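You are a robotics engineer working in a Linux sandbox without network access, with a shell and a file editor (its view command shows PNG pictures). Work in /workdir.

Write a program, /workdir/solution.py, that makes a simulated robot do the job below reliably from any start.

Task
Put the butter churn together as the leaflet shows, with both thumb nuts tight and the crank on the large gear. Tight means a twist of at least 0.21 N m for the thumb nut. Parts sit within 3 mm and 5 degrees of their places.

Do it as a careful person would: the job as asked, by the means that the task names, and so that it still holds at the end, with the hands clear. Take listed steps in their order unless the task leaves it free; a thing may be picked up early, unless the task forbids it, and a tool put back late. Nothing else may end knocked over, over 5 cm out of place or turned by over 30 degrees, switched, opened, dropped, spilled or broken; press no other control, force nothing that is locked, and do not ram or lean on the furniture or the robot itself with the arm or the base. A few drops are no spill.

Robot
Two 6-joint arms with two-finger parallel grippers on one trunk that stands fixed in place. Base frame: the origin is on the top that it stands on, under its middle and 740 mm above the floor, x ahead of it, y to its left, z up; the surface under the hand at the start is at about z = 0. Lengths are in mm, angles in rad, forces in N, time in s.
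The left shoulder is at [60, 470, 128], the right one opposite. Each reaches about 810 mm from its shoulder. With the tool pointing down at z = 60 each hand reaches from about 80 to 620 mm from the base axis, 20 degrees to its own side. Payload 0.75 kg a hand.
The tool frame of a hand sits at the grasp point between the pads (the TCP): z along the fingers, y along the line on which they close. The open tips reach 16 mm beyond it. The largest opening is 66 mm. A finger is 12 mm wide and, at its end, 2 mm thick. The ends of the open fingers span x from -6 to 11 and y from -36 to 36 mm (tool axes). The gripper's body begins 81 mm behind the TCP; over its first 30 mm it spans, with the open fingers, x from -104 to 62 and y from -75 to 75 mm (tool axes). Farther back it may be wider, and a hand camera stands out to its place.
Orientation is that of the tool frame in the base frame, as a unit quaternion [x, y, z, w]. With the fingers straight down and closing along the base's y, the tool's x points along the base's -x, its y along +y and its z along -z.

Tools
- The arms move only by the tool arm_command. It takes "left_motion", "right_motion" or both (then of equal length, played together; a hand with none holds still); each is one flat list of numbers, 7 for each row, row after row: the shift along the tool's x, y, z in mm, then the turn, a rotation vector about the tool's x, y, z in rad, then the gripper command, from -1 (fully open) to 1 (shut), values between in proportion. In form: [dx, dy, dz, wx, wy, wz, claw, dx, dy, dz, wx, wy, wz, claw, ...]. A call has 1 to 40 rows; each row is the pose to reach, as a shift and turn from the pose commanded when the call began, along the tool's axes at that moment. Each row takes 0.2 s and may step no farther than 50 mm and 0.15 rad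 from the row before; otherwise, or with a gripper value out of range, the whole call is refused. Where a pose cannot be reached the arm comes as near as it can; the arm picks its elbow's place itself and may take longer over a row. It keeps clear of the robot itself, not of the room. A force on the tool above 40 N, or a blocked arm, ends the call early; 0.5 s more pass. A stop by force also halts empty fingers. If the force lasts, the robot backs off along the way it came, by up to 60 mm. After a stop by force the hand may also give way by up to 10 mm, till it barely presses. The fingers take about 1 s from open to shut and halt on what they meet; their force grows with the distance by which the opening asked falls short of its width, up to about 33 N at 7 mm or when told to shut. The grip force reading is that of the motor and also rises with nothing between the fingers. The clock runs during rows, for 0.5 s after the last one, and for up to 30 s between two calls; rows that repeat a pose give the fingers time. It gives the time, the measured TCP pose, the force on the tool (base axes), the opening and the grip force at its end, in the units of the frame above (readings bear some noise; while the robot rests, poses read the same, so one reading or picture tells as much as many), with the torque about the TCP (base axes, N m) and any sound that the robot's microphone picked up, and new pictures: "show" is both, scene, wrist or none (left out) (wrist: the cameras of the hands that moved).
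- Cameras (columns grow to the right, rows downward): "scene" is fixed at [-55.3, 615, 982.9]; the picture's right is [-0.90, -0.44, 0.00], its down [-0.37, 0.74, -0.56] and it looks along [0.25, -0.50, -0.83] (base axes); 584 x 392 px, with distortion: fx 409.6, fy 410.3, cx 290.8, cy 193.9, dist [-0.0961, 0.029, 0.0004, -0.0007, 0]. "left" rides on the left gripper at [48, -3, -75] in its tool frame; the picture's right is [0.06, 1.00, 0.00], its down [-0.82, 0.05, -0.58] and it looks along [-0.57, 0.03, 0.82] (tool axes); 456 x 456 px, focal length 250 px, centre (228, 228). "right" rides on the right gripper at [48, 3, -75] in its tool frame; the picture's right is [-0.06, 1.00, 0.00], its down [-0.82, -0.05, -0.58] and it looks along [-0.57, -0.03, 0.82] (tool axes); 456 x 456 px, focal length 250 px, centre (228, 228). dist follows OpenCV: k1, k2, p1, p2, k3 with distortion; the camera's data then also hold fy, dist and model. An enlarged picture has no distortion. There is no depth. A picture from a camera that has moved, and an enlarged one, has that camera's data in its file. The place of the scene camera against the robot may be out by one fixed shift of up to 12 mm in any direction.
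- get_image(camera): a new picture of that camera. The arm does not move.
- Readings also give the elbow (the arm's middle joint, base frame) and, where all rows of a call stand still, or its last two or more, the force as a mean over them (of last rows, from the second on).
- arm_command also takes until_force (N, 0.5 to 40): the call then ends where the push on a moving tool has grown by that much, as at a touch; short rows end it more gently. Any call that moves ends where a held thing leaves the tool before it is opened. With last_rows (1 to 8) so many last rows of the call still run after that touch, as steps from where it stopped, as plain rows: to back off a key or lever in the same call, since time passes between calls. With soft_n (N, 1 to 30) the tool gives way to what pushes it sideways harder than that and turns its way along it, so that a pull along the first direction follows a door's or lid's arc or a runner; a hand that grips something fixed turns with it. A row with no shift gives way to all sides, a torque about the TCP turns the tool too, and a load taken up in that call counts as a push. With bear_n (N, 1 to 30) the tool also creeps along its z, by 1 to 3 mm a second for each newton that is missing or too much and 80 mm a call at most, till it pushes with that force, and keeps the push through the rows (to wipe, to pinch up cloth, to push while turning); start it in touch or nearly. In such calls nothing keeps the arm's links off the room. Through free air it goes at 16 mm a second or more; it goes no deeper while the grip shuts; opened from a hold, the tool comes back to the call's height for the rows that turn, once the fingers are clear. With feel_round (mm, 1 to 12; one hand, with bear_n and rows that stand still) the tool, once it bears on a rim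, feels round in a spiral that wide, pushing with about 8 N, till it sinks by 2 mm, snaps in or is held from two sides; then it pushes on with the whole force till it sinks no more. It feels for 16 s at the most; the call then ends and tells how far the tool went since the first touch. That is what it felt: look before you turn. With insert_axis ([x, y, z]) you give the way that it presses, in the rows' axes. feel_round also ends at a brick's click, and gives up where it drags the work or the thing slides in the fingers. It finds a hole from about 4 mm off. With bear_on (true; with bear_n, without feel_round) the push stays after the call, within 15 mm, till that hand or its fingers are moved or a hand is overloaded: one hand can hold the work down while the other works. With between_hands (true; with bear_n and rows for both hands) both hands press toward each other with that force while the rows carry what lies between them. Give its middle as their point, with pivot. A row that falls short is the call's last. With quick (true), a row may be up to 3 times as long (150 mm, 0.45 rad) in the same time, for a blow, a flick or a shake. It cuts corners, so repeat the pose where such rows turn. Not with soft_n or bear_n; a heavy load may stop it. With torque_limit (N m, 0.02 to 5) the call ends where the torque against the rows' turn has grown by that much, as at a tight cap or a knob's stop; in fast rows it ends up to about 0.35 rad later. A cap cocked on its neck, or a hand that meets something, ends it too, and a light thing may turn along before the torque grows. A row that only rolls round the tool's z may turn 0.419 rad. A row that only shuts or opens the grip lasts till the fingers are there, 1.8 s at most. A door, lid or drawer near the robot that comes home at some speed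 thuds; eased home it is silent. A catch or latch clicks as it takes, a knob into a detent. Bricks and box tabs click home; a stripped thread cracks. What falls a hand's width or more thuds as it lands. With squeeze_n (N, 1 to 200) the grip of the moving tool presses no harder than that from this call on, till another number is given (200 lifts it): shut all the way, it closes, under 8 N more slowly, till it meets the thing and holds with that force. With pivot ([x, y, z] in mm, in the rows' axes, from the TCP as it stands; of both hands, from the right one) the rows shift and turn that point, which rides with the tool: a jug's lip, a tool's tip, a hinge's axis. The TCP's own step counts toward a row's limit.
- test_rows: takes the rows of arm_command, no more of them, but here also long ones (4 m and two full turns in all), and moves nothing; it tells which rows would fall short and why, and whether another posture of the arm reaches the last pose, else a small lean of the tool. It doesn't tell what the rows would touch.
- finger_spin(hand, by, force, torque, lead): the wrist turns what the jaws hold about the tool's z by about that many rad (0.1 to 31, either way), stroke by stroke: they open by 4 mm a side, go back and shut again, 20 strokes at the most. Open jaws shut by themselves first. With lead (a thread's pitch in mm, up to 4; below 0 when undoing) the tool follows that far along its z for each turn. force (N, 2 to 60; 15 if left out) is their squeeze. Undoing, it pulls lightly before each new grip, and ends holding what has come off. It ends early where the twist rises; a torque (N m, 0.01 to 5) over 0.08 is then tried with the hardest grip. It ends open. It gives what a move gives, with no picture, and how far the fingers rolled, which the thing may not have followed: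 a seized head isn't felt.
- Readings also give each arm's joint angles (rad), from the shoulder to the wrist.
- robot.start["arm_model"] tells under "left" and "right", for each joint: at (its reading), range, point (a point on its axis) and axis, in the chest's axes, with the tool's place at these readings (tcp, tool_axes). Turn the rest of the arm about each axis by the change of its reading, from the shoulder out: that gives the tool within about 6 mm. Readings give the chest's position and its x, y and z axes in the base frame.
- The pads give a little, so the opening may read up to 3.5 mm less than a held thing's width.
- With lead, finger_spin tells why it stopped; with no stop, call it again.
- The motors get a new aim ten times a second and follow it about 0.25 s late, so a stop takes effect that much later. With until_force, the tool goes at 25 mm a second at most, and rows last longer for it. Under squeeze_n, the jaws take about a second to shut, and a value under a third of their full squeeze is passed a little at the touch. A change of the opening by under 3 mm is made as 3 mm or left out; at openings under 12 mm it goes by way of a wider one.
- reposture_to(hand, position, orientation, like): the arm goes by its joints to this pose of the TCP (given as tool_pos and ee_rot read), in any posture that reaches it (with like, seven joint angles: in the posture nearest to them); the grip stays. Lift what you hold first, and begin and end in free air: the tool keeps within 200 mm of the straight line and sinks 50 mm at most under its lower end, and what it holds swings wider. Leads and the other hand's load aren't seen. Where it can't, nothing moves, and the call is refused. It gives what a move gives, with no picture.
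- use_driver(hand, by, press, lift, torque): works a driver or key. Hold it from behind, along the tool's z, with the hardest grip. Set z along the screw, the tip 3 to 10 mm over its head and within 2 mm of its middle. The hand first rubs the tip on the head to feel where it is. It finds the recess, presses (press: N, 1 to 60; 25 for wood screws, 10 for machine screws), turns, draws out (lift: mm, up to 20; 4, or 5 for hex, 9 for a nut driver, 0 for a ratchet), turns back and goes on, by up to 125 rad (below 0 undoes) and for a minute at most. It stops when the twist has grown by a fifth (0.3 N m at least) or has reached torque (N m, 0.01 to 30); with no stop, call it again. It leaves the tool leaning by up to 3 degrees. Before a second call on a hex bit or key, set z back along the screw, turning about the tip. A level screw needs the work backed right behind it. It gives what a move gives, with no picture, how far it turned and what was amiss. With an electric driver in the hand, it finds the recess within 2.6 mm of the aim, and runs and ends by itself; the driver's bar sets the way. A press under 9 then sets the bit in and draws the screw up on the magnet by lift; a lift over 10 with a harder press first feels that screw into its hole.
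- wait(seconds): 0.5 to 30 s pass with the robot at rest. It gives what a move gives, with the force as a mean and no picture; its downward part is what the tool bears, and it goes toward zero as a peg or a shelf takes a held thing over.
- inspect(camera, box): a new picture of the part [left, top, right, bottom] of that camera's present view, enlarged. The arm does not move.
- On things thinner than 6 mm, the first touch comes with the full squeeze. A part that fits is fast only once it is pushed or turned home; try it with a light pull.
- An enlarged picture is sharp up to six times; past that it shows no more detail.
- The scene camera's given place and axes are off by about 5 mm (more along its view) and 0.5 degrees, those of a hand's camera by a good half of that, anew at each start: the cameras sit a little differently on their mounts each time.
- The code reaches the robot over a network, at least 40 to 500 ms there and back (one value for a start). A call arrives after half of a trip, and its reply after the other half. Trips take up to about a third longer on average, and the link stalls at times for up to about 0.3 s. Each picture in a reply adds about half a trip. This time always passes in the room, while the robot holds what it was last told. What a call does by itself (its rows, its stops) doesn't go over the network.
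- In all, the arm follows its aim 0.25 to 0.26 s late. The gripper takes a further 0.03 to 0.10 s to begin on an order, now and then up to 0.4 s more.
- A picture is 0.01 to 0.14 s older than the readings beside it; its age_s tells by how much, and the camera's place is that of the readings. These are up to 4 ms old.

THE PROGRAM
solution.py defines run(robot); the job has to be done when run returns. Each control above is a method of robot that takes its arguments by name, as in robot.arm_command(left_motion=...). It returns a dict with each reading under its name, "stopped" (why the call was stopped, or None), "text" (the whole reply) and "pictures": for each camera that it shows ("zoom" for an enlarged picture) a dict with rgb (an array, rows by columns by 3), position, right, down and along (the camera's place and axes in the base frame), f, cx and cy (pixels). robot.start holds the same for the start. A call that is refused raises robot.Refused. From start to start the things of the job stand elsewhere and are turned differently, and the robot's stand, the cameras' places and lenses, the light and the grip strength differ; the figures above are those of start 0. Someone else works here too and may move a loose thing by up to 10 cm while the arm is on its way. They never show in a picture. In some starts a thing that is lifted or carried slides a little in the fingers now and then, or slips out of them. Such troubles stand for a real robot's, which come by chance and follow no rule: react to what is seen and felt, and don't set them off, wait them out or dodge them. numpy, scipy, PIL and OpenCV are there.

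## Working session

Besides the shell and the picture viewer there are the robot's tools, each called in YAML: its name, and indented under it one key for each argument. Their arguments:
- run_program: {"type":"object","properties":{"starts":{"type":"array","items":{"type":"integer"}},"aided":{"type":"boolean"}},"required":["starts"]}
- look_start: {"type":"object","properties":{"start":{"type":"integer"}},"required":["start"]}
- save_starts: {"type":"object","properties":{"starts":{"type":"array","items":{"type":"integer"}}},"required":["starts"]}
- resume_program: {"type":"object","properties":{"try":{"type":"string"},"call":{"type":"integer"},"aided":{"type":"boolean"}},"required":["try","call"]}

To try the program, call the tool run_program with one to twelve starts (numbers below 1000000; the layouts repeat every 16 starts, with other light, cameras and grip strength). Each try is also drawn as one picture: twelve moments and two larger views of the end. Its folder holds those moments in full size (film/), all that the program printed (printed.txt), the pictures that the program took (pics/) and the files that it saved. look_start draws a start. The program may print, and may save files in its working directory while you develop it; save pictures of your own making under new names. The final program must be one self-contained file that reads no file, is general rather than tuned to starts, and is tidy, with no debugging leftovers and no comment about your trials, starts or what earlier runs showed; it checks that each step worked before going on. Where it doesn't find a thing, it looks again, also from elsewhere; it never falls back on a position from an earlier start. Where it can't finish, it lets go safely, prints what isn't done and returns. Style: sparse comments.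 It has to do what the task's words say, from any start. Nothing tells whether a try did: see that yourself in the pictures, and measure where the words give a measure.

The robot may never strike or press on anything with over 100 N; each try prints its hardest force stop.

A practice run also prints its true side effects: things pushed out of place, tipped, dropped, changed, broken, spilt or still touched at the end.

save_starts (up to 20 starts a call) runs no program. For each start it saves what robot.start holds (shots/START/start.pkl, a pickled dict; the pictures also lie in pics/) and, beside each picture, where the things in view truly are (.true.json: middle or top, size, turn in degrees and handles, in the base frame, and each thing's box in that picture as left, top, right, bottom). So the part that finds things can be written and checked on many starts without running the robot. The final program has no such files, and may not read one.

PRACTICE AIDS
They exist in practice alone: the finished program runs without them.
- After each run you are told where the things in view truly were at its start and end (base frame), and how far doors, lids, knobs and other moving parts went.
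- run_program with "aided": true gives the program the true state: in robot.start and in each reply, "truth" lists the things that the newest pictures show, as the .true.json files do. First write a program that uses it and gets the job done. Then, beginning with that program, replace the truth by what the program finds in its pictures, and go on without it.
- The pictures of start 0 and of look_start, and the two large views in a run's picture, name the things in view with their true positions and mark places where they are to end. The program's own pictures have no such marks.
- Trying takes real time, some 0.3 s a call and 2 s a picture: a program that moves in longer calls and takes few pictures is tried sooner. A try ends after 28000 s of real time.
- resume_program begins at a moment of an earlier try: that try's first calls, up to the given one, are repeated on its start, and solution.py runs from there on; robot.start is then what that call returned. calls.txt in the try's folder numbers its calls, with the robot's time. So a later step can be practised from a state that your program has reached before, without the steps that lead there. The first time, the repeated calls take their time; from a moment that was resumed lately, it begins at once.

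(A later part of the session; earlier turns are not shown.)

run_program:
  starts: [176,177,178,179,180,197,182,183,184,185,186,187]

```text
start 176: the program ran to its end; ended at 1256 s after 663 calls; force stops 0; side effects: none; picture: runs/077_start176/film.png
truly, at the start (base frame, mm): churn stand middle [304.0, 27.0, 82.0], turned 6.0 degrees; churn jar middle [445.0, 377.0, 64.0], turned -89.0 degrees; churn dasher middle [311.0, 461.0, 77.0], turned 52.0 degrees; churn lid middle [441.0, -282.0, 22.0], turned 81.0 degrees; small gear middle [338.0, -225.0, 14.0], turned -90.0 degrees; large gear middle [298.0, -165.0, 22.0], turned -90.0 degrees; churn crank middle [153.0, -281.0, 22.0], turned -26.0 degrees; thumb nut middle [475.0, 462.0, 12.0], turned -84.0 degrees; thumb nut middle [279.0, -348.0, 12.0], turned -24.0 degrees; grey prep tray middle [368.0, -240.0, 6.0], turned -90.0 degrees; napkin middle [326.0, -534.0, 18.0], its own corners [[304.0, -535.0, 1.0], [258.0, -607.0, 1.0], [353.0, -536.0, 1.0], [361.0, -410.0, 3.0]], 23% lying open; churn leaflet middle [613.0, 80.0, 133.0], turned -90.0 degrees
truly, at the end (base frame, mm): churn stand middle [301.0, 44.0, 82.0], turned 10.0 degrees; churn jar middle [302.0, 43.0, 76.0], turned -120.0 degrees; churn dasher middle [302.0, 45.0, 95.0], turned 26.0 degrees; churn lid middle [302.0, 45.0, 148.0], turned 10.0 degrees; small gear middle [301.0, 44.0, 158.0], turned -154.0 degrees; large gear middle [294.0, 85.0, 166.0], turned -6.0 degrees; churn crank middle [292.0, 59.0, 191.0], turned -96.0 degrees; thumb nut middle [385.0, 59.0, 155.0], turned 68.0 degrees; thumb nut middle [217.0, 29.0, 155.0], turned 126.0 degrees; napkin middle [326.0, -534.0, 18.0], its own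 corners [[304.0, -535.0, 1.0], [258.0, -607.0, 1.0], [353.0, -536.0, 1.0], [361.0, -410.0, 3.0]], 23% lying open; teal prep tray middle [389.0, 432.0, 6.0], turned -89.0 degrees; grey prep tray middle [368.0, -240.0, 6.0], turned -90.0 degrees
Could not yet put the lid on: the lid is not where it was
Could not yet put on the small gear: the right arm was stopped: stopped in row 7 (right hand): the held thing left the tool; the commanded pose is now the measured one
The churn is assembled.

start 177: the program ran to its end; ended at 1335 s after 651 calls; force stops 0; side effects: none; picture: runs/077_start177/film.png
truly, at the start (base frame, mm): churn stand middle [262.0, 250.0, 82.0], turned 104.0 degrees; churn jar middle [347.0, 545.0, 64.0], turned 178.0 degrees; churn dasher middle [221.0, 639.0, 77.0], turned -75.0 degrees; churn lid middle [382.0, -124.0, 22.0], turned -91.0 degrees; small gear middle [290.0, -108.0, 14.0], turned -91.0 degrees; large gear middle [274.0, -30.0, 22.0], turned 89.0 degrees; churn crank middle [124.0, -154.0, 22.0], turned 165.0 degrees; thumb nut middle [247.0, 501.0, 12.0], turned -59.0 degrees; thumb nut middle [294.0, -188.0, 12.0], turned 89.0 degrees; napkin middle [276.0, -384.0, 18.0], its own corners [[254.0, -385.0, 1.0], [208.0, -457.0, 1.0], [303.0, -386.0, 1.0], [311.0, -260.0, 3.0]], 23% lying open; churn leaflet middle [563.0, 230.0, 133.0], turned -90.0 degrees; teal prep tray middle [290.0, 595.0, 6.0], turned -75.0 degrees; grey prep tray middle [320.0, -123.0, 6.0], turned -91.0 degrees
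truly, at the end (base frame, mm): churn stand middle [261.0, 253.0, 82.0], turned 103.0 degrees; churn jar middle [260.0, 254.0, 76.0], turned 108.0 degrees; churn dasher middle [261.0, 254.0, 95.0], turned -137.0 degrees; churn lid middle [261.0, 254.0, 148.0], turned -77.0 degrees; small gear middle [261.0, 254.0, 158.0], turned -43.0 degrees; large gear middle [300.0, 262.0, 166.0], turned 123.0 degrees; churn crank middle [315.0, 240.0, 191.0], turned -57.0 degrees; thumb nut middle [242.0, 336.0, 155.0], turned 176.0 degrees; thumb nut middle [279.0, 170.0, 155.0], turned 130.0 degrees; napkin middle [276.0, -384.0, 18.0], its own corners [[254.0, -385.0, 1.0], [208.0, -457.0, 1.0], [303.0, -386.0, 1.0], [311.0, -260.0, 3.0]], 23% lying open; teal prep tray middle [290.0, 595.0, 6.0], turned -75.0 degrees
The churn is assembled.

start 178: the program ran to its end; ended at 1018 s after 639 calls; force stops 0; side effects: none; picture: runs/077_start178/film.png
truly, at the start (base frame, mm): churn stand middle [319.0, 0.0, 82.0], turned 30.0 degrees; churn jar middle [382.0, 262.0, 64.0], turned -106.0 degrees; churn dasher middle [296.0, 413.0, 77.0], turned 55.0 degrees; churn lid middle [430.0, -290.0, 22.0], turned -90.0 degrees; small gear middle [338.0, -275.0, 14.0], turned -90.0 degrees; large gear middle [283.0, -201.0, 22.0], turned -26.0 degrees; churn crank middle [164.0, -254.0, 22.0], turned 84.0 degrees; thumb nut middle [470.0, 382.0, 12.0], turned 5.0 degrees; thumb nut middle [335.0, -397.0, 12.0], turned 103.0 degrees; grey prep tray middle [368.0, -290.0, 6.0], turned -90.0 degrees; churn leaflet middle [613.0, 30.0, 133.0], turned -90.0 degrees; teal prep tray middle [344.0, 330.0, 6.0], turned -106.0 degrees
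truly, at the end (base frame, mm): churn stand middle [319.0, 8.0, 82.0], turned 36.0 degrees; churn jar middle [320.0, 8.0, 76.0], turned -143.0 degrees; churn dasher middle [319.0, 9.0, 95.0], turned 36.0 degrees; churn lid middle [319.0, 9.0, 148.0], turned -144.0 degrees; small gear middle [319.0, 9.0, 158.0], turned -145.0 degrees; large gear middle [343.0, -23.0, 166.0], turned 29.0 degrees; churn crank middle [356.0, -47.0, 191.0], turned -61.0 degrees; thumb nut middle [388.0, 58.0, 155.0], turned -57.0 degrees; thumb nut middle [250.0, -42.0, 155.0], turned -160.0 degrees; napkin middle [326.0, -584.0, 18.0], its own corners [[304.0, -585.0, 1.0], [259.0, -657.0, 1.0], [353.0, -586.0, 1.0], [361.0, -460.0, 3.0]], 23% lying open; teal prep tray middle [344.0, 330.0, 6.0], turned -106.0 degrees; grey prep tray middle [368.0, -290.0, 6.0], turned -90.0 degrees
The churn is assembled.

start 179: the program ran to its end; ended at 929 s after 521 calls; force stops 0; side effects: none; picture: runs/077_start179/film.png
truly, at the start (base frame, mm): churn stand middle [299.0, 58.0, 82.0], turned 95.0 degrees; churn jar middle [305.0, 278.0, 64.0], turned -149.0 degrees; churn dasher middle [236.0, 405.0, 77.0], turned -86.0 degrees; churn lid middle [380.0, -290.0, 22.0], turned -90.0 degrees; small gear middle [288.0, -300.0, 14.0], turned -13.0 degrees; large gear middle [248.0, -215.0, 22.0], turned -90.0 degrees; churn crank middle [134.0, -249.0, 22.0], turned 136.0 degrees; thumb nut middle [379.0, 412.0, 12.0], turned -132.0 degrees; thumb nut middle [293.0, -355.0, 12.0], turned 90.0 degrees; churn leaflet middle [559.0, 22.0, 133.0], turned -90.0 degrees; grey prep tray middle [318.0, -290.0, 6.0], turned -90.0 degrees; napkin middle [276.0, -584.0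, 18.0], its own corners [[254.0, -585.0, 1.0], [209.0, -657.0, 1.0], [303.0, -586.0, 1.0], [311.0, -460.0, 3.0]], 23% lying open; teal prep tray middle [295.0, 348.0, 6.0], turned -86.0 degrees
truly, at the end (base frame, mm): churn stand middle [296.0, 57.0, 82.0], turned 95.0 degrees; churn jar middle [296.0, 57.0, 76.0], turned -154.0 degrees; churn dasher middle [296.0, 56.0, 95.0], turned -131.0 degrees; churn lid middle [295.0, 57.0, 148.0], turned -85.0 degrees; small gear middle [296.0, 56.0, 158.0], turned 139.0 degrees; large gear middle [336.0, 61.0, 166.0], turned -162.0 degrees; churn crank middle [310.0, 53.0, 191.0], turned -162.0 degrees; thumb nut middle [287.0, 142.0, 155.0], turned 151.0 degrees; thumb nut middle [304.0, -27.0, 155.0], turned 105.0 degrees; napkin middle [276.0, -584.0, 18.0], its own corners [[254.0, -585.0, 1.0], [209.0, -657.0, 1.0], [303.0, -586.0, 1.0], [311.0, -460.0, 3.0]], 23% lying open; teal prep tray middle [295.0, 348.0, 6.0], turned -86.0 degrees; grey prep tray middle [318.0, -290.0, 6.0], turned -90.0 degrees
The churn is assembled.

start 180: the program ran to its end; ended at 1143 s after 664 calls; force stops 0; side effects: none; picture: runs/077_start180/film.png
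truly, at the start (base frame, mm): churn stand middle [348.0, -51.0, 82.0], turned 172.0 degrees; churn jar middle [389.0, 273.0, 64.0], turned -77.0 degrees; churn dasher middle [302.0, 406.0, 77.0], turned -164.0 degrees; churn lid middle [428.0, -329.0, 22.0], turned -92.0 degrees; small gear middle [336.0, -310.0, 14.0], turned -92.0 degrees; large gear middle [299.0, -249.0, 22.0], turned -92.0 degrees; churn crank middle [152.0, -343.0, 22.0], turned 56.0 degrees; thumb nut middle [404.0, 409.0, 12.0], turned 8.0 degrees; thumb nut middle [329.0, -371.0, 12.0], turned -169.0 degrees; churn leaflet middle [613.0, -20.0, 133.0], turned -90.0 degrees; grey prep tray middle [366.0, -327.0, 6.0], turned -92.0 degrees; teal prep tray middle [371.0, 342.0, 6.0], turned -85.0 degrees
truly, at the end (base frame, mm): churn stand middle [343.0, -69.0, 82.0], turned 166.0 degrees; churn jar middle [342.0, -68.0, 76.0], turned -178.0 degrees; churn dasher middle [344.0, -68.0, 95.0], turned 60.0 degrees; churn lid middle [344.0, -68.0, 148.0], turned 166.0 degrees; small gear middle [344.0, -68.0, 158.0], turned -30.0 degrees; large gear middle [334.0, -107.0, 166.0], turned -48.0 degrees; churn crank middle [317.0, -87.0, 191.0], turned 132.0 degrees; thumb nut middle [261.0, -48.0, 155.0], turned -33.0 degrees; thumb nut middle [426.0, -90.0, 155.0], turned -168.0 degrees; napkin middle [326.0, -634.0, 18.0], its own corners [[304.0, -635.0, 1.0], [258.0, -707.0, 1.0], [353.0, -636.0, 1.0], [361.0, -510.0, 3.0]], 23% lying open; teal prep tray middle [371.0, 342.0, 6.0], turned -85.0 degrees; grey prep tray middle [366.0, -327.0, 6.0], turned -92.0 degrees
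Could not yet put the dasher in the jar: the dasher is not where it was
The churn is assembled.

start 197: the program ran to its end; ended at 1043 s after 658 calls; force stops 0; side effects: none; picture: runs/077_start197/film.png
truly, at the start (base frame, mm): churn stand middle [311.0, -128.0, 82.0], turned -25.0 degrees; churn jar middle [449.0, 234.0, 64.0], turned -87.0 degrees; churn dasher middle [361.0, 367.0, 77.0], turned 127.0 degrees; churn lid middle [435.0, -382.0, 22.0], turned -91.0 degrees; small gear middle [343.0, -364.0, 14.0], turned -91.0 degrees; large gear middle [305.0, -304.0, 22.0], turned -91.0 degrees; churn crank middle [153.0, -357.0, 22.0], turned -81.0 degrees; thumb nut middle [359.0, 260.0, 12.0], turned 61.0 degrees; thumb nut middle [346.0, -445.0, 12.0], turned 89.0 degrees; teal prep tray middle [392.0, 287.0, 6.0], turned -87.0 degrees; grey prep tray middle [373.0, -380.0, 6.0], turned -91.0 degrees
truly, at the end (base frame, mm): churn stand middle [311.0, -130.0, 82.0], turned -25.0 degrees; churn jar middle [311.0, -131.0, 76.0], turned -90.0 degrees; churn dasher middle [311.0, -130.0, 95.0], turned 60.0 degrees; churn lid middle [311.0, -129.0, 148.0], turned 155.0 degrees; small gear middle [311.0, -130.0, 158.0], turned -31.0 degrees; large gear middle [294.0, -166.0, 166.0], turned -31.0 degrees; churn crank middle [272.0, -152.0, 191.0], turned 149.0 degrees; thumb nut middle [234.0, -94.0, 155.0], turned -89.0 degrees; thumb nut middle [388.0, -166.0, 155.0], turned 107.0 degrees; grey prep tray middle [373.0, -380.0, 6.0], turned -91.0 degrees; napkin middle [326.0, -684.0, 18.0], its own corners [[304.0, -685.0, 1.0], [258.0, -757.0, 1.0], [353.0, -686.0, 1.0], [361.0, -560.0, 3.0]], 23% lying open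; teal prep tray middle [392.0, 287.0, 6.0], turned -87.0 degrees
The churn is assembled.

start 182: the program ran to its end; ended at 1025 s after 623 calls; force stops 0; side effects: none; picture: runs/077_start182/film.png
truly, at the start (base frame, mm): churn stand middle [283.0, 36.0, 82.0], turned 136.0 degrees; churn jar middle [356.0, 330.0, 64.0], turned -96.0 degrees; churn dasher middle [236.0, 457.0, 77.0], turned -8.0 degrees; churn lid middle [380.0, -256.0, 22.0], turned -88.0 degrees; small gear middle [292.0, -260.0, 14.0], turned 13.0 degrees; large gear middle [261.0, -171.0, 22.0], turned -115.0 degrees; churn crank middle [235.0, -312.0, 26.0], turned -88.0 degrees; thumb nut middle [403.0, 439.0, 12.0], turned 169.0 degrees; thumb nut middle [282.0, -338.0, 12.0], turned -179.0 degrees; napkin middle [276.0, -584.0, 18.0], its own corners [[254.0, -585.0, 1.0], [208.0, -657.0, 1.0], [303.0, -586.0, 1.0], [311.0, -460.0, 3.0]], 23% lying open; churn leaflet middle [563.0, 30.0, 133.0], turned -90.0 degrees; grey prep tray middle [318.0, -259.0, 6.0], turned -88.0 degrees; teal prep tray middle [307.0, 390.0, 6.0], turned -96.0 degrees
truly, at the end (base frame, mm): churn stand middle [283.0, 32.0, 82.0], turned 133.0 degrees; churn jar middle [283.0, 31.0, 76.0], turned -130.0 degrees; churn dasher middle [283.0, 32.0, 95.0], turned -77.0 degrees; churn lid middle [283.0, 31.0, 148.0], turned -47.0 degrees; small gear middle [283.0, 32.0, 158.0], turned 13.0 degrees; large gear middle [313.0, 59.0, 166.0], turned 148.0 degrees; churn crank middle [327.0, 82.0, 191.0], turned 58.0 degrees; thumb nut middle [225.0, 94.0, 155.0], turned 157.0 degrees; thumb nut middle [341.0, -30.0, 155.0], turned 131.0 degrees; napkin middle [276.0,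 -584.0, 18.0], its own corners [[254.0, -585.0, 1.0], [208.0, -657.0, 1.0], [303.0, -586.0, 1.0], [311.0, -460.0, 3.0]], 23% lying open; teal prep tray middle [307.0, 390.0, 6.0], turned -96.0 degrees; grey prep tray middle [318.0, -258.0, 6.0], turned -88.0 degrees
The churn is assembled.

start 183: the program ran to its end; ended at 1484 s after 820 calls; force stops 0; side effects: none; picture: runs/077_start183/film.png
truly, at the start (base frame, mm): churn stand middle [293.0, 128.0, 82.0], turned 177.0 degrees; churn jar middle [239.0, 361.0, 64.0], turned 170.0 degrees; churn dasher middle [371.0, 382.0, 77.0], turned -45.0 degrees; churn lid middle [382.0, -249.0, 22.0], turned -92.0 degrees; small gear middle [290.0, -231.0, 14.0], turned -92.0 degrees; large gear middle [285.0, -158.0, 22.0], turned 174.0 degrees; churn crank middle [218.0, -200.0, 26.0], turned -104.0 degrees; thumb nut middle [281.0, 485.0, 12.0], turned 60.0 degrees; thumb nut middle [292.0, -311.0, 12.0], turned 88.0 degrees; churn leaflet middle [563.0, 80.0, 133.0], turned -90.0 degrees; grey prep tray middle [320.0, -247.0, 6.0], turned -92.0 degrees; teal prep tray middle [310.0, 422.0, 6.0], turned -97.0 degrees
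truly, at the end (base frame, mm): churn stand middle [293.0, 132.0, 82.0], turned 175.0 degrees; churn jar middle [293.0, 131.0, 76.0], turned 162.0 degrees; churn dasher middle [293.0, 131.0, 95.0], turned 25.0 degrees; churn lid middle [292.0, 132.0, 148.0], turned -5.0 degrees; small gear middle [293.0, 131.0, 158.0], turned 20.0 degrees; large gear middle [296.0, 171.0, 166.0], turned -170.0 degrees; churn crank middle [301.0, 146.0, 191.0], turned -80.0 degrees; thumb nut middle [208.0, 140.0, 155.0], turned -38.0 degrees; thumb nut middle [378.0, 124.0, 155.0], turned -115.0 degrees; napkin middle [276.0, -534.0, 18.0], its own corners [[254.0, -535.0, 1.0], [208.0, -607.0, 1.0], [303.0, -536.0, 1.0], [311.0, -410.0, 3.0]], 23% lying open; teal prep tray middle [310.0, 422.0, 6.0], turned -97.0 degrees; grey prep tray middle [320.0, -247.0, 6.0], turned -92.0 degrees
Could not yet put the dasher in the jar: the dasher is not where it was
The churn is assembled.

start 184: the program ran to its end; ended at 1258 s after 695 calls; force stops 0; side effects: none; picture: runs/077_start184/film.png
truly, at the start (base frame, mm): churn stand middle [408.0, -63.0, 82.0], turned -76.0 degrees; churn jar middle [406.0, 306.0, 64.0], turned -65.0 degrees; churn lid middle [430.0, -340.0, 22.0], turned -90.0 degrees; small gear middle [334.0, -398.0, 14.0], turned 14.0 degrees; large gear middle [298.0, -265.0, 22.0], turned -90.0 degrees; churn crank middle [277.0, -402.0, 26.0], turned 81.0 degrees; thumb nut middle [307.0, 277.0, 12.0], turned 42.0 degrees; thumb nut middle [343.0, -448.0, 12.0], turned 106.0 degrees; teal prep tray middle [333.0, 333.0, 6.0], turned -65.0 degrees; grey prep tray middle [368.0, -340.0, 6.0], turned -90.0 degrees
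truly, at the end (base frame, mm): churn stand middle [393.0, -42.0, 82.0], turned -69.0 degrees; churn jar middle [395.0, -43.0, 76.0], turned -151.0 degrees; churn dasher middle [394.0, -42.0, 95.0], turned 136.0 degrees; churn lid middle [394.0, -42.0, 148.0], turned 111.0 degrees; small gear middle [394.0, -42.0, 158.0], turned 45.0 degrees; large gear middle [357.0, -56.0, 166.0], turned -64.0 degrees; churn crank middle [345.0, -32.0, 191.0], turned 116.0 degrees; thumb nut middle [363.0, 37.0, 155.0], turned 152.0 degrees; thumb nut middle [424.0, -122.0, 155.0], turned 169.0 degrees; napkin middle [326.0, -634.0, 18.0], its own corners [[304.0, -635.0, 1.0], [259.0, -707.0, 1.0], [353.0, -636.0, 1.0], [361.0, -510.0, 3.0]], 23% lying open; teal prep tray middle [333.0, 333.0, 6.0], turned -65.0 degrees; grey prep tray middle [368.0, -340.0, 6.0], turned -90.0 degrees
Could not yet put the lid on: the lid is not where it was
The churn is assembled.

start 185: the program ran to its end; ended at 1047 s after 591 calls; force stops 0; side effects: none; picture: runs/077_start185/film.png
truly, at the start (base frame, mm): churn stand middle [358.0, 29.0, 82.0], turned 40.0 degrees; churn jar middle [427.0, 288.0, 64.0], turned -91.0 degrees; churn dasher middle [407.0, 419.0, 77.0], turned -148.0 degrees; churn lid middle [430.0, -340.0, 22.0], turned -90.0 degrees; small gear middle [338.0, -325.0, 14.0], turned -90.0 degrees; large gear middle [278.0, -257.0, 22.0], turned 103.0 degrees; churn crank middle [196.0, -346.0, 22.0], turned -73.0 degrees; thumb nut middle [342.0, 319.0, 12.0], turned -111.0 degrees; thumb nut middle [338.0, -390.0, 12.0], turned -174.0 degrees; grey prep tray middle [368.0, -340.0, 6.0], turned -90.0 degrees; churn leaflet middle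 [613.0, -20.0, 133.0], turned -90.0 degrees; teal prep tray middle [373.0, 344.0, 6.0], turned -91.0 degrees; napkin middle [326.0, -634.0, 18.0], its own corners [[304.0, -635.0, 1.0], [259.0, -707.0, 1.0], [353.0, -636.0, 1.0], [361.0, -510.0, 3.0]], 23% lying open
truly, at the end (base frame, mm): churn stand middle [356.0, 29.0, 82.0], turned 43.0 degrees; churn jar middle [356.0, 28.0, 76.0], turned -149.0 degrees; churn dasher middle [356.0, 29.0, 95.0], turned 134.0 degrees; churn lid middle [356.0, 28.0, 148.0], turned -137.0 degrees; small gear middle [356.0, 29.0, 158.0], turned -132.0 degrees; large gear middle [383.0, -2.0, 166.0], turned 143.0 degrees; churn crank middle [399.0, 19.0, 191.0], turned 53.0 degrees; thumb nut middle [419.0, 86.0, 155.0], turned -156.0 degrees; thumb nut middle [294.0, -29.0, 155.0], turned -172.0 degrees; napkin middle [326.0, -634.0, 18.0], its own corners [[304.0, -635.0, 1.0], [259.0, -707.0, 1.0], [353.0, -636.0, 1.0], [361.0, -510.0, 3.0]], 23% lying open; teal prep tray middle [373.0, 344.0, 6.0], turned -91.0 degrees; grey prep tray middle [368.0, -340.0, 6.0], turned -90.0 degrees
The churn is assembled.

start 186: the program ran to its end; ended at 1450 s after 709 calls; force stops 0; side effects: none; picture: runs/077_start186/film.png
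truly, at the start (base frame, mm): churn stand middle [416.0, -24.0, 82.0], turned 97.0 degrees; churn jar middle [423.0, 295.0, 64.0], turned -90.0 degrees; churn dasher middle [292.0, 358.0, 77.0], turned -19.0 degrees; churn lid middle [431.0, -292.0, 22.0], turned -89.0 degrees; small gear middle [339.0, -279.0, 14.0], turned -89.0 degrees; large gear middle [298.0, -219.0, 22.0], turned -89.0 degrees; churn crank middle [185.0, -251.0, 22.0], turned 100.0 degrees; thumb nut middle [473.0, 403.0, 12.0], turned 160.0 degrees; thumb nut middle [345.0, -358.0, 12.0], turned 91.0 degrees; grey prep tray middle [369.0, -293.0, 6.0], turned -89.0 degrees; teal prep tray middle [368.0, 350.0, 6.0], turned -90.0 degrees; napkin middle [326.0, -584.0, 18.0], its own corners [[304.0, -585.0, 1.0], [258.0, -657.0, 1.0], [353.0, -586.0, 1.0], [361.0, -460.0, 3.0]], 23% lying open
truly, at the end (base frame, mm): churn stand middle [415.0, -12.0, 82.0], turned 99.0 degrees; churn jar middle [415.0, -13.0, 76.0], turned -164.0 degrees; churn dasher middle [415.0, -12.0, 95.0], turned -125.0 degrees; churn lid middle [414.0, -13.0, 148.0], turned -81.0 degrees; small gear middle [415.0, -13.0, 158.0], turned -125.0 degrees; large gear middle [455.0, -6.0, 166.0], turned -4.0 degrees; churn crank middle [452.0, -32.0, 191.0], turned -94.0 degrees; thumb nut middle [401.0, 72.0, 155.0], turned 121.0 degrees; thumb nut middle [428.0, -96.0, 155.0], turned 80.0 degrees; napkin middle [326.0, -584.0, 18.0], its own corners [[304.0, -585.0, 1.0], [258.0, -657.0, 1.0], [353.0, -586.0, 1.0], [361.0, -460.0, 3.0]], 23% lying open; teal prep tray middle [368.0, 350.0, 6.0], turned -90.0 degrees; grey prep tray middle [369.0, -293.0, 6.0], turned -89.0 degrees
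The churn is assembled.

start 187: the program ran to its end; ended at 1464 s after 781 calls; force stops 0; side effects: none; picture: runs/077_start187/film.png
truly, at the start (base frame, mm): churn stand middle [415.0, -13.0, 82.0], turned 87.0 degrees; churn jar middle [407.0, 275.0, 64.0], turned -77.0 degrees; churn dasher middle [256.0, 375.0, 77.0], turned -179.0 degrees; churn lid middle [432.0, -349.0, 22.0], turned -92.0 degrees; small gear middle [337.0, -344.0, 14.0], turned 125.0 degrees; large gear middle [302.0, -270.0, 22.0], turned -92.0 degrees; churn crank middle [106.0, -318.0, 22.0], turned 127.0 degrees; thumb nut middle [393.0, 357.0, 12.0], turned -145.0 degrees; thumb nut middle [343.0, -412.0, 12.0], turned 88.0 degrees; grey prep tray middle [370.0, -347.0, 6.0], turned -92.0 degrees; teal prep tray middle [341.0, 316.0, 6.0], turned -77.0 degrees
truly, at the end (base frame, mm): churn stand middle [413.0, -13.0, 82.0], turned 86.0 degrees; churn jar middle [412.0, -13.0, 76.0], turned -132.0 degrees; churn dasher middle [413.0, -12.0, 95.0], turned 53.0 degrees; churn lid middle [413.0, -12.0, 148.0], turned -94.0 degrees; small gear middle [412.0, -12.0, 158.0], turned -127.0 degrees; large gear middle [453.0, -15.0, 166.0], turned -153.0 degrees; churn crank middle [430.0, -27.0, 191.0], turned -153.0 degrees; thumb nut middle [419.0, 72.0, 155.0], turned 6.0 degrees; thumb nut middle [406.0, -97.0, 155.0], turned 96.0 degrees; napkin middle [326.0, -634.0, 18.0], its own corners [[304.0, -635.0, 1.0], [258.0, -707.0, 1.0], [353.0, -636.0, 1.0], [361.0, -510.0, 3.0]], 23% lying open; grey prep tray middle [370.0, -347.0, 6.0], turned -92.0 degrees; teal prep tray middle [341.0, 316.0, 6.0], turned -77.0 degrees
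Could not yet put on the second thumb nut: the left arm was stopped: stopped in row 6 (left hand): the held thing left the tool; the commanded pose is now the measured one
The churn is assembled.
```

View /workdir/runs/077_start187/film.png

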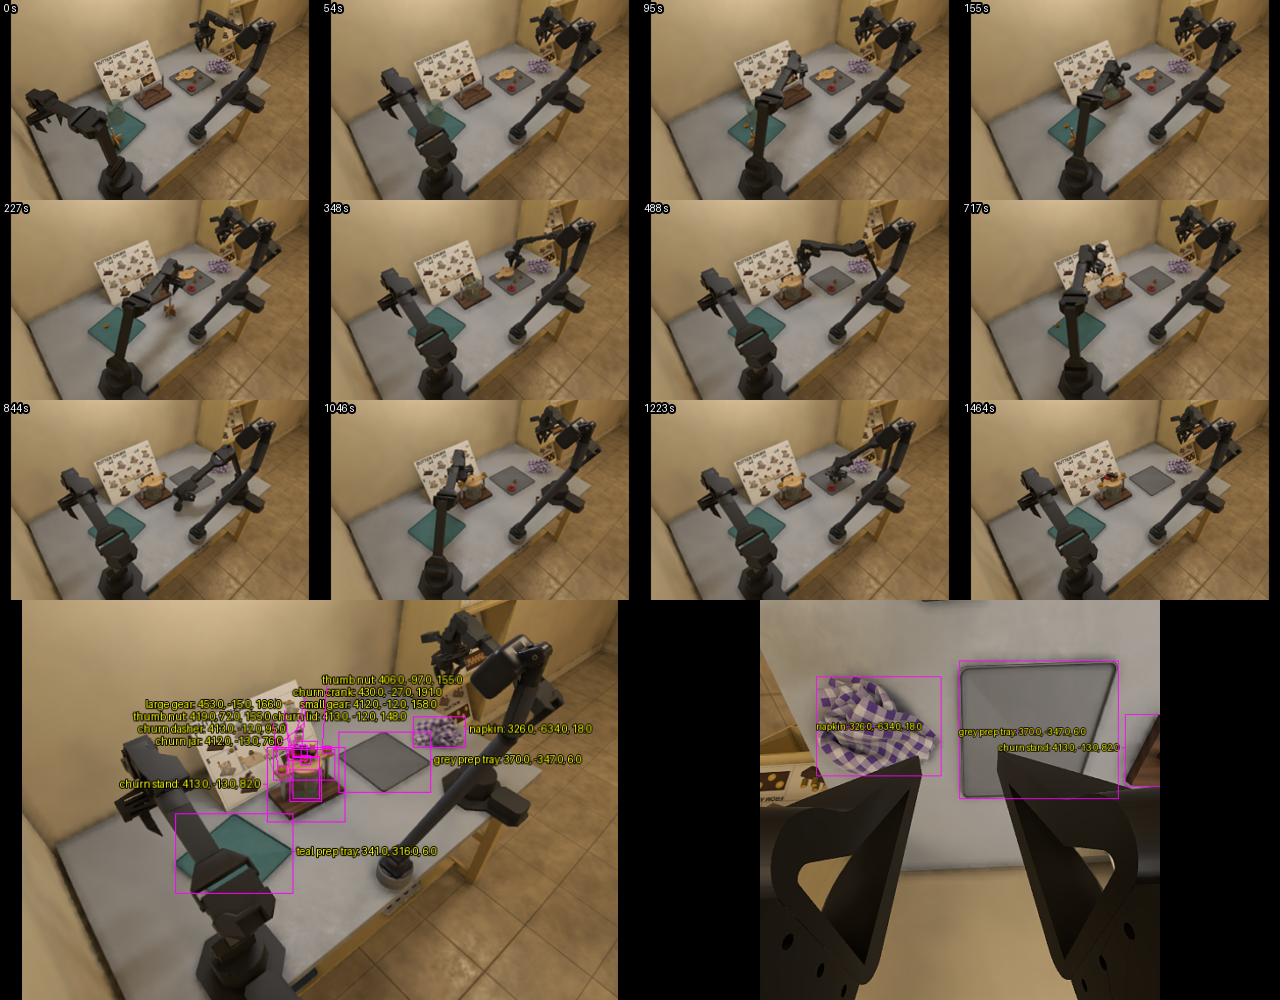

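```bash
cd /workdir && cmp solution.py tmp/final_075.py && cmp solution.py runs/077_start187/solution.py && echo "final file is the one tried"; grep -n "open(\|pickle\|truth\|/workdir\|^import\|^from\|print(" solution.py; awk 'length>120' solution.py | wc -l; wc -l solution.py; echo slips; grep -c "left the tool" runs/07[57]_*/printed.txt | grep -v ":0"; echo moved; grep -c "not where it was" runs/07[57]_*/printed.txt | grep -v ":0"; grep -l "The churn is assembled" runs/07[57]_*/printed.txt | wc -l
```

```text
final file is the one tried
5:from copy import copy
6:from functools import partial
7:from itertools import islice, product, takewhile
9:import cv2
10:import numpy as np
11:from scipy.spatial import ConvexHull
12:from scipy.spatial.transform import Rotation
2090:                print("Could not yet %s: %s" % (name, trouble))
2114:        print("Stopped, as %s. Not done: %s." % (halt, "; ".join(name for name, _ in steps)))
2118:        print("The hands could not be brought to rest.")
2120:        print("The churn is assembled.")
0
2120 solution.py
slips
runs/075_start172/printed.txt:1
runs/075_start174/printed.txt:3
runs/077_start176/printed.txt:1
runs/077_start187/printed.txt:1
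moved
runs/075_start164/printed.txt:1
runs/075_start169/printed.txt:2
runs/075_start171/printed.txt:1
runs/075_start174/printed.txt:1
runs/077_start176/printed.txt:1
runs/077_start180/printed.txt:1
runs/077_start183/printed.txt:1
runs/077_start184/printed.txt:1
24
```

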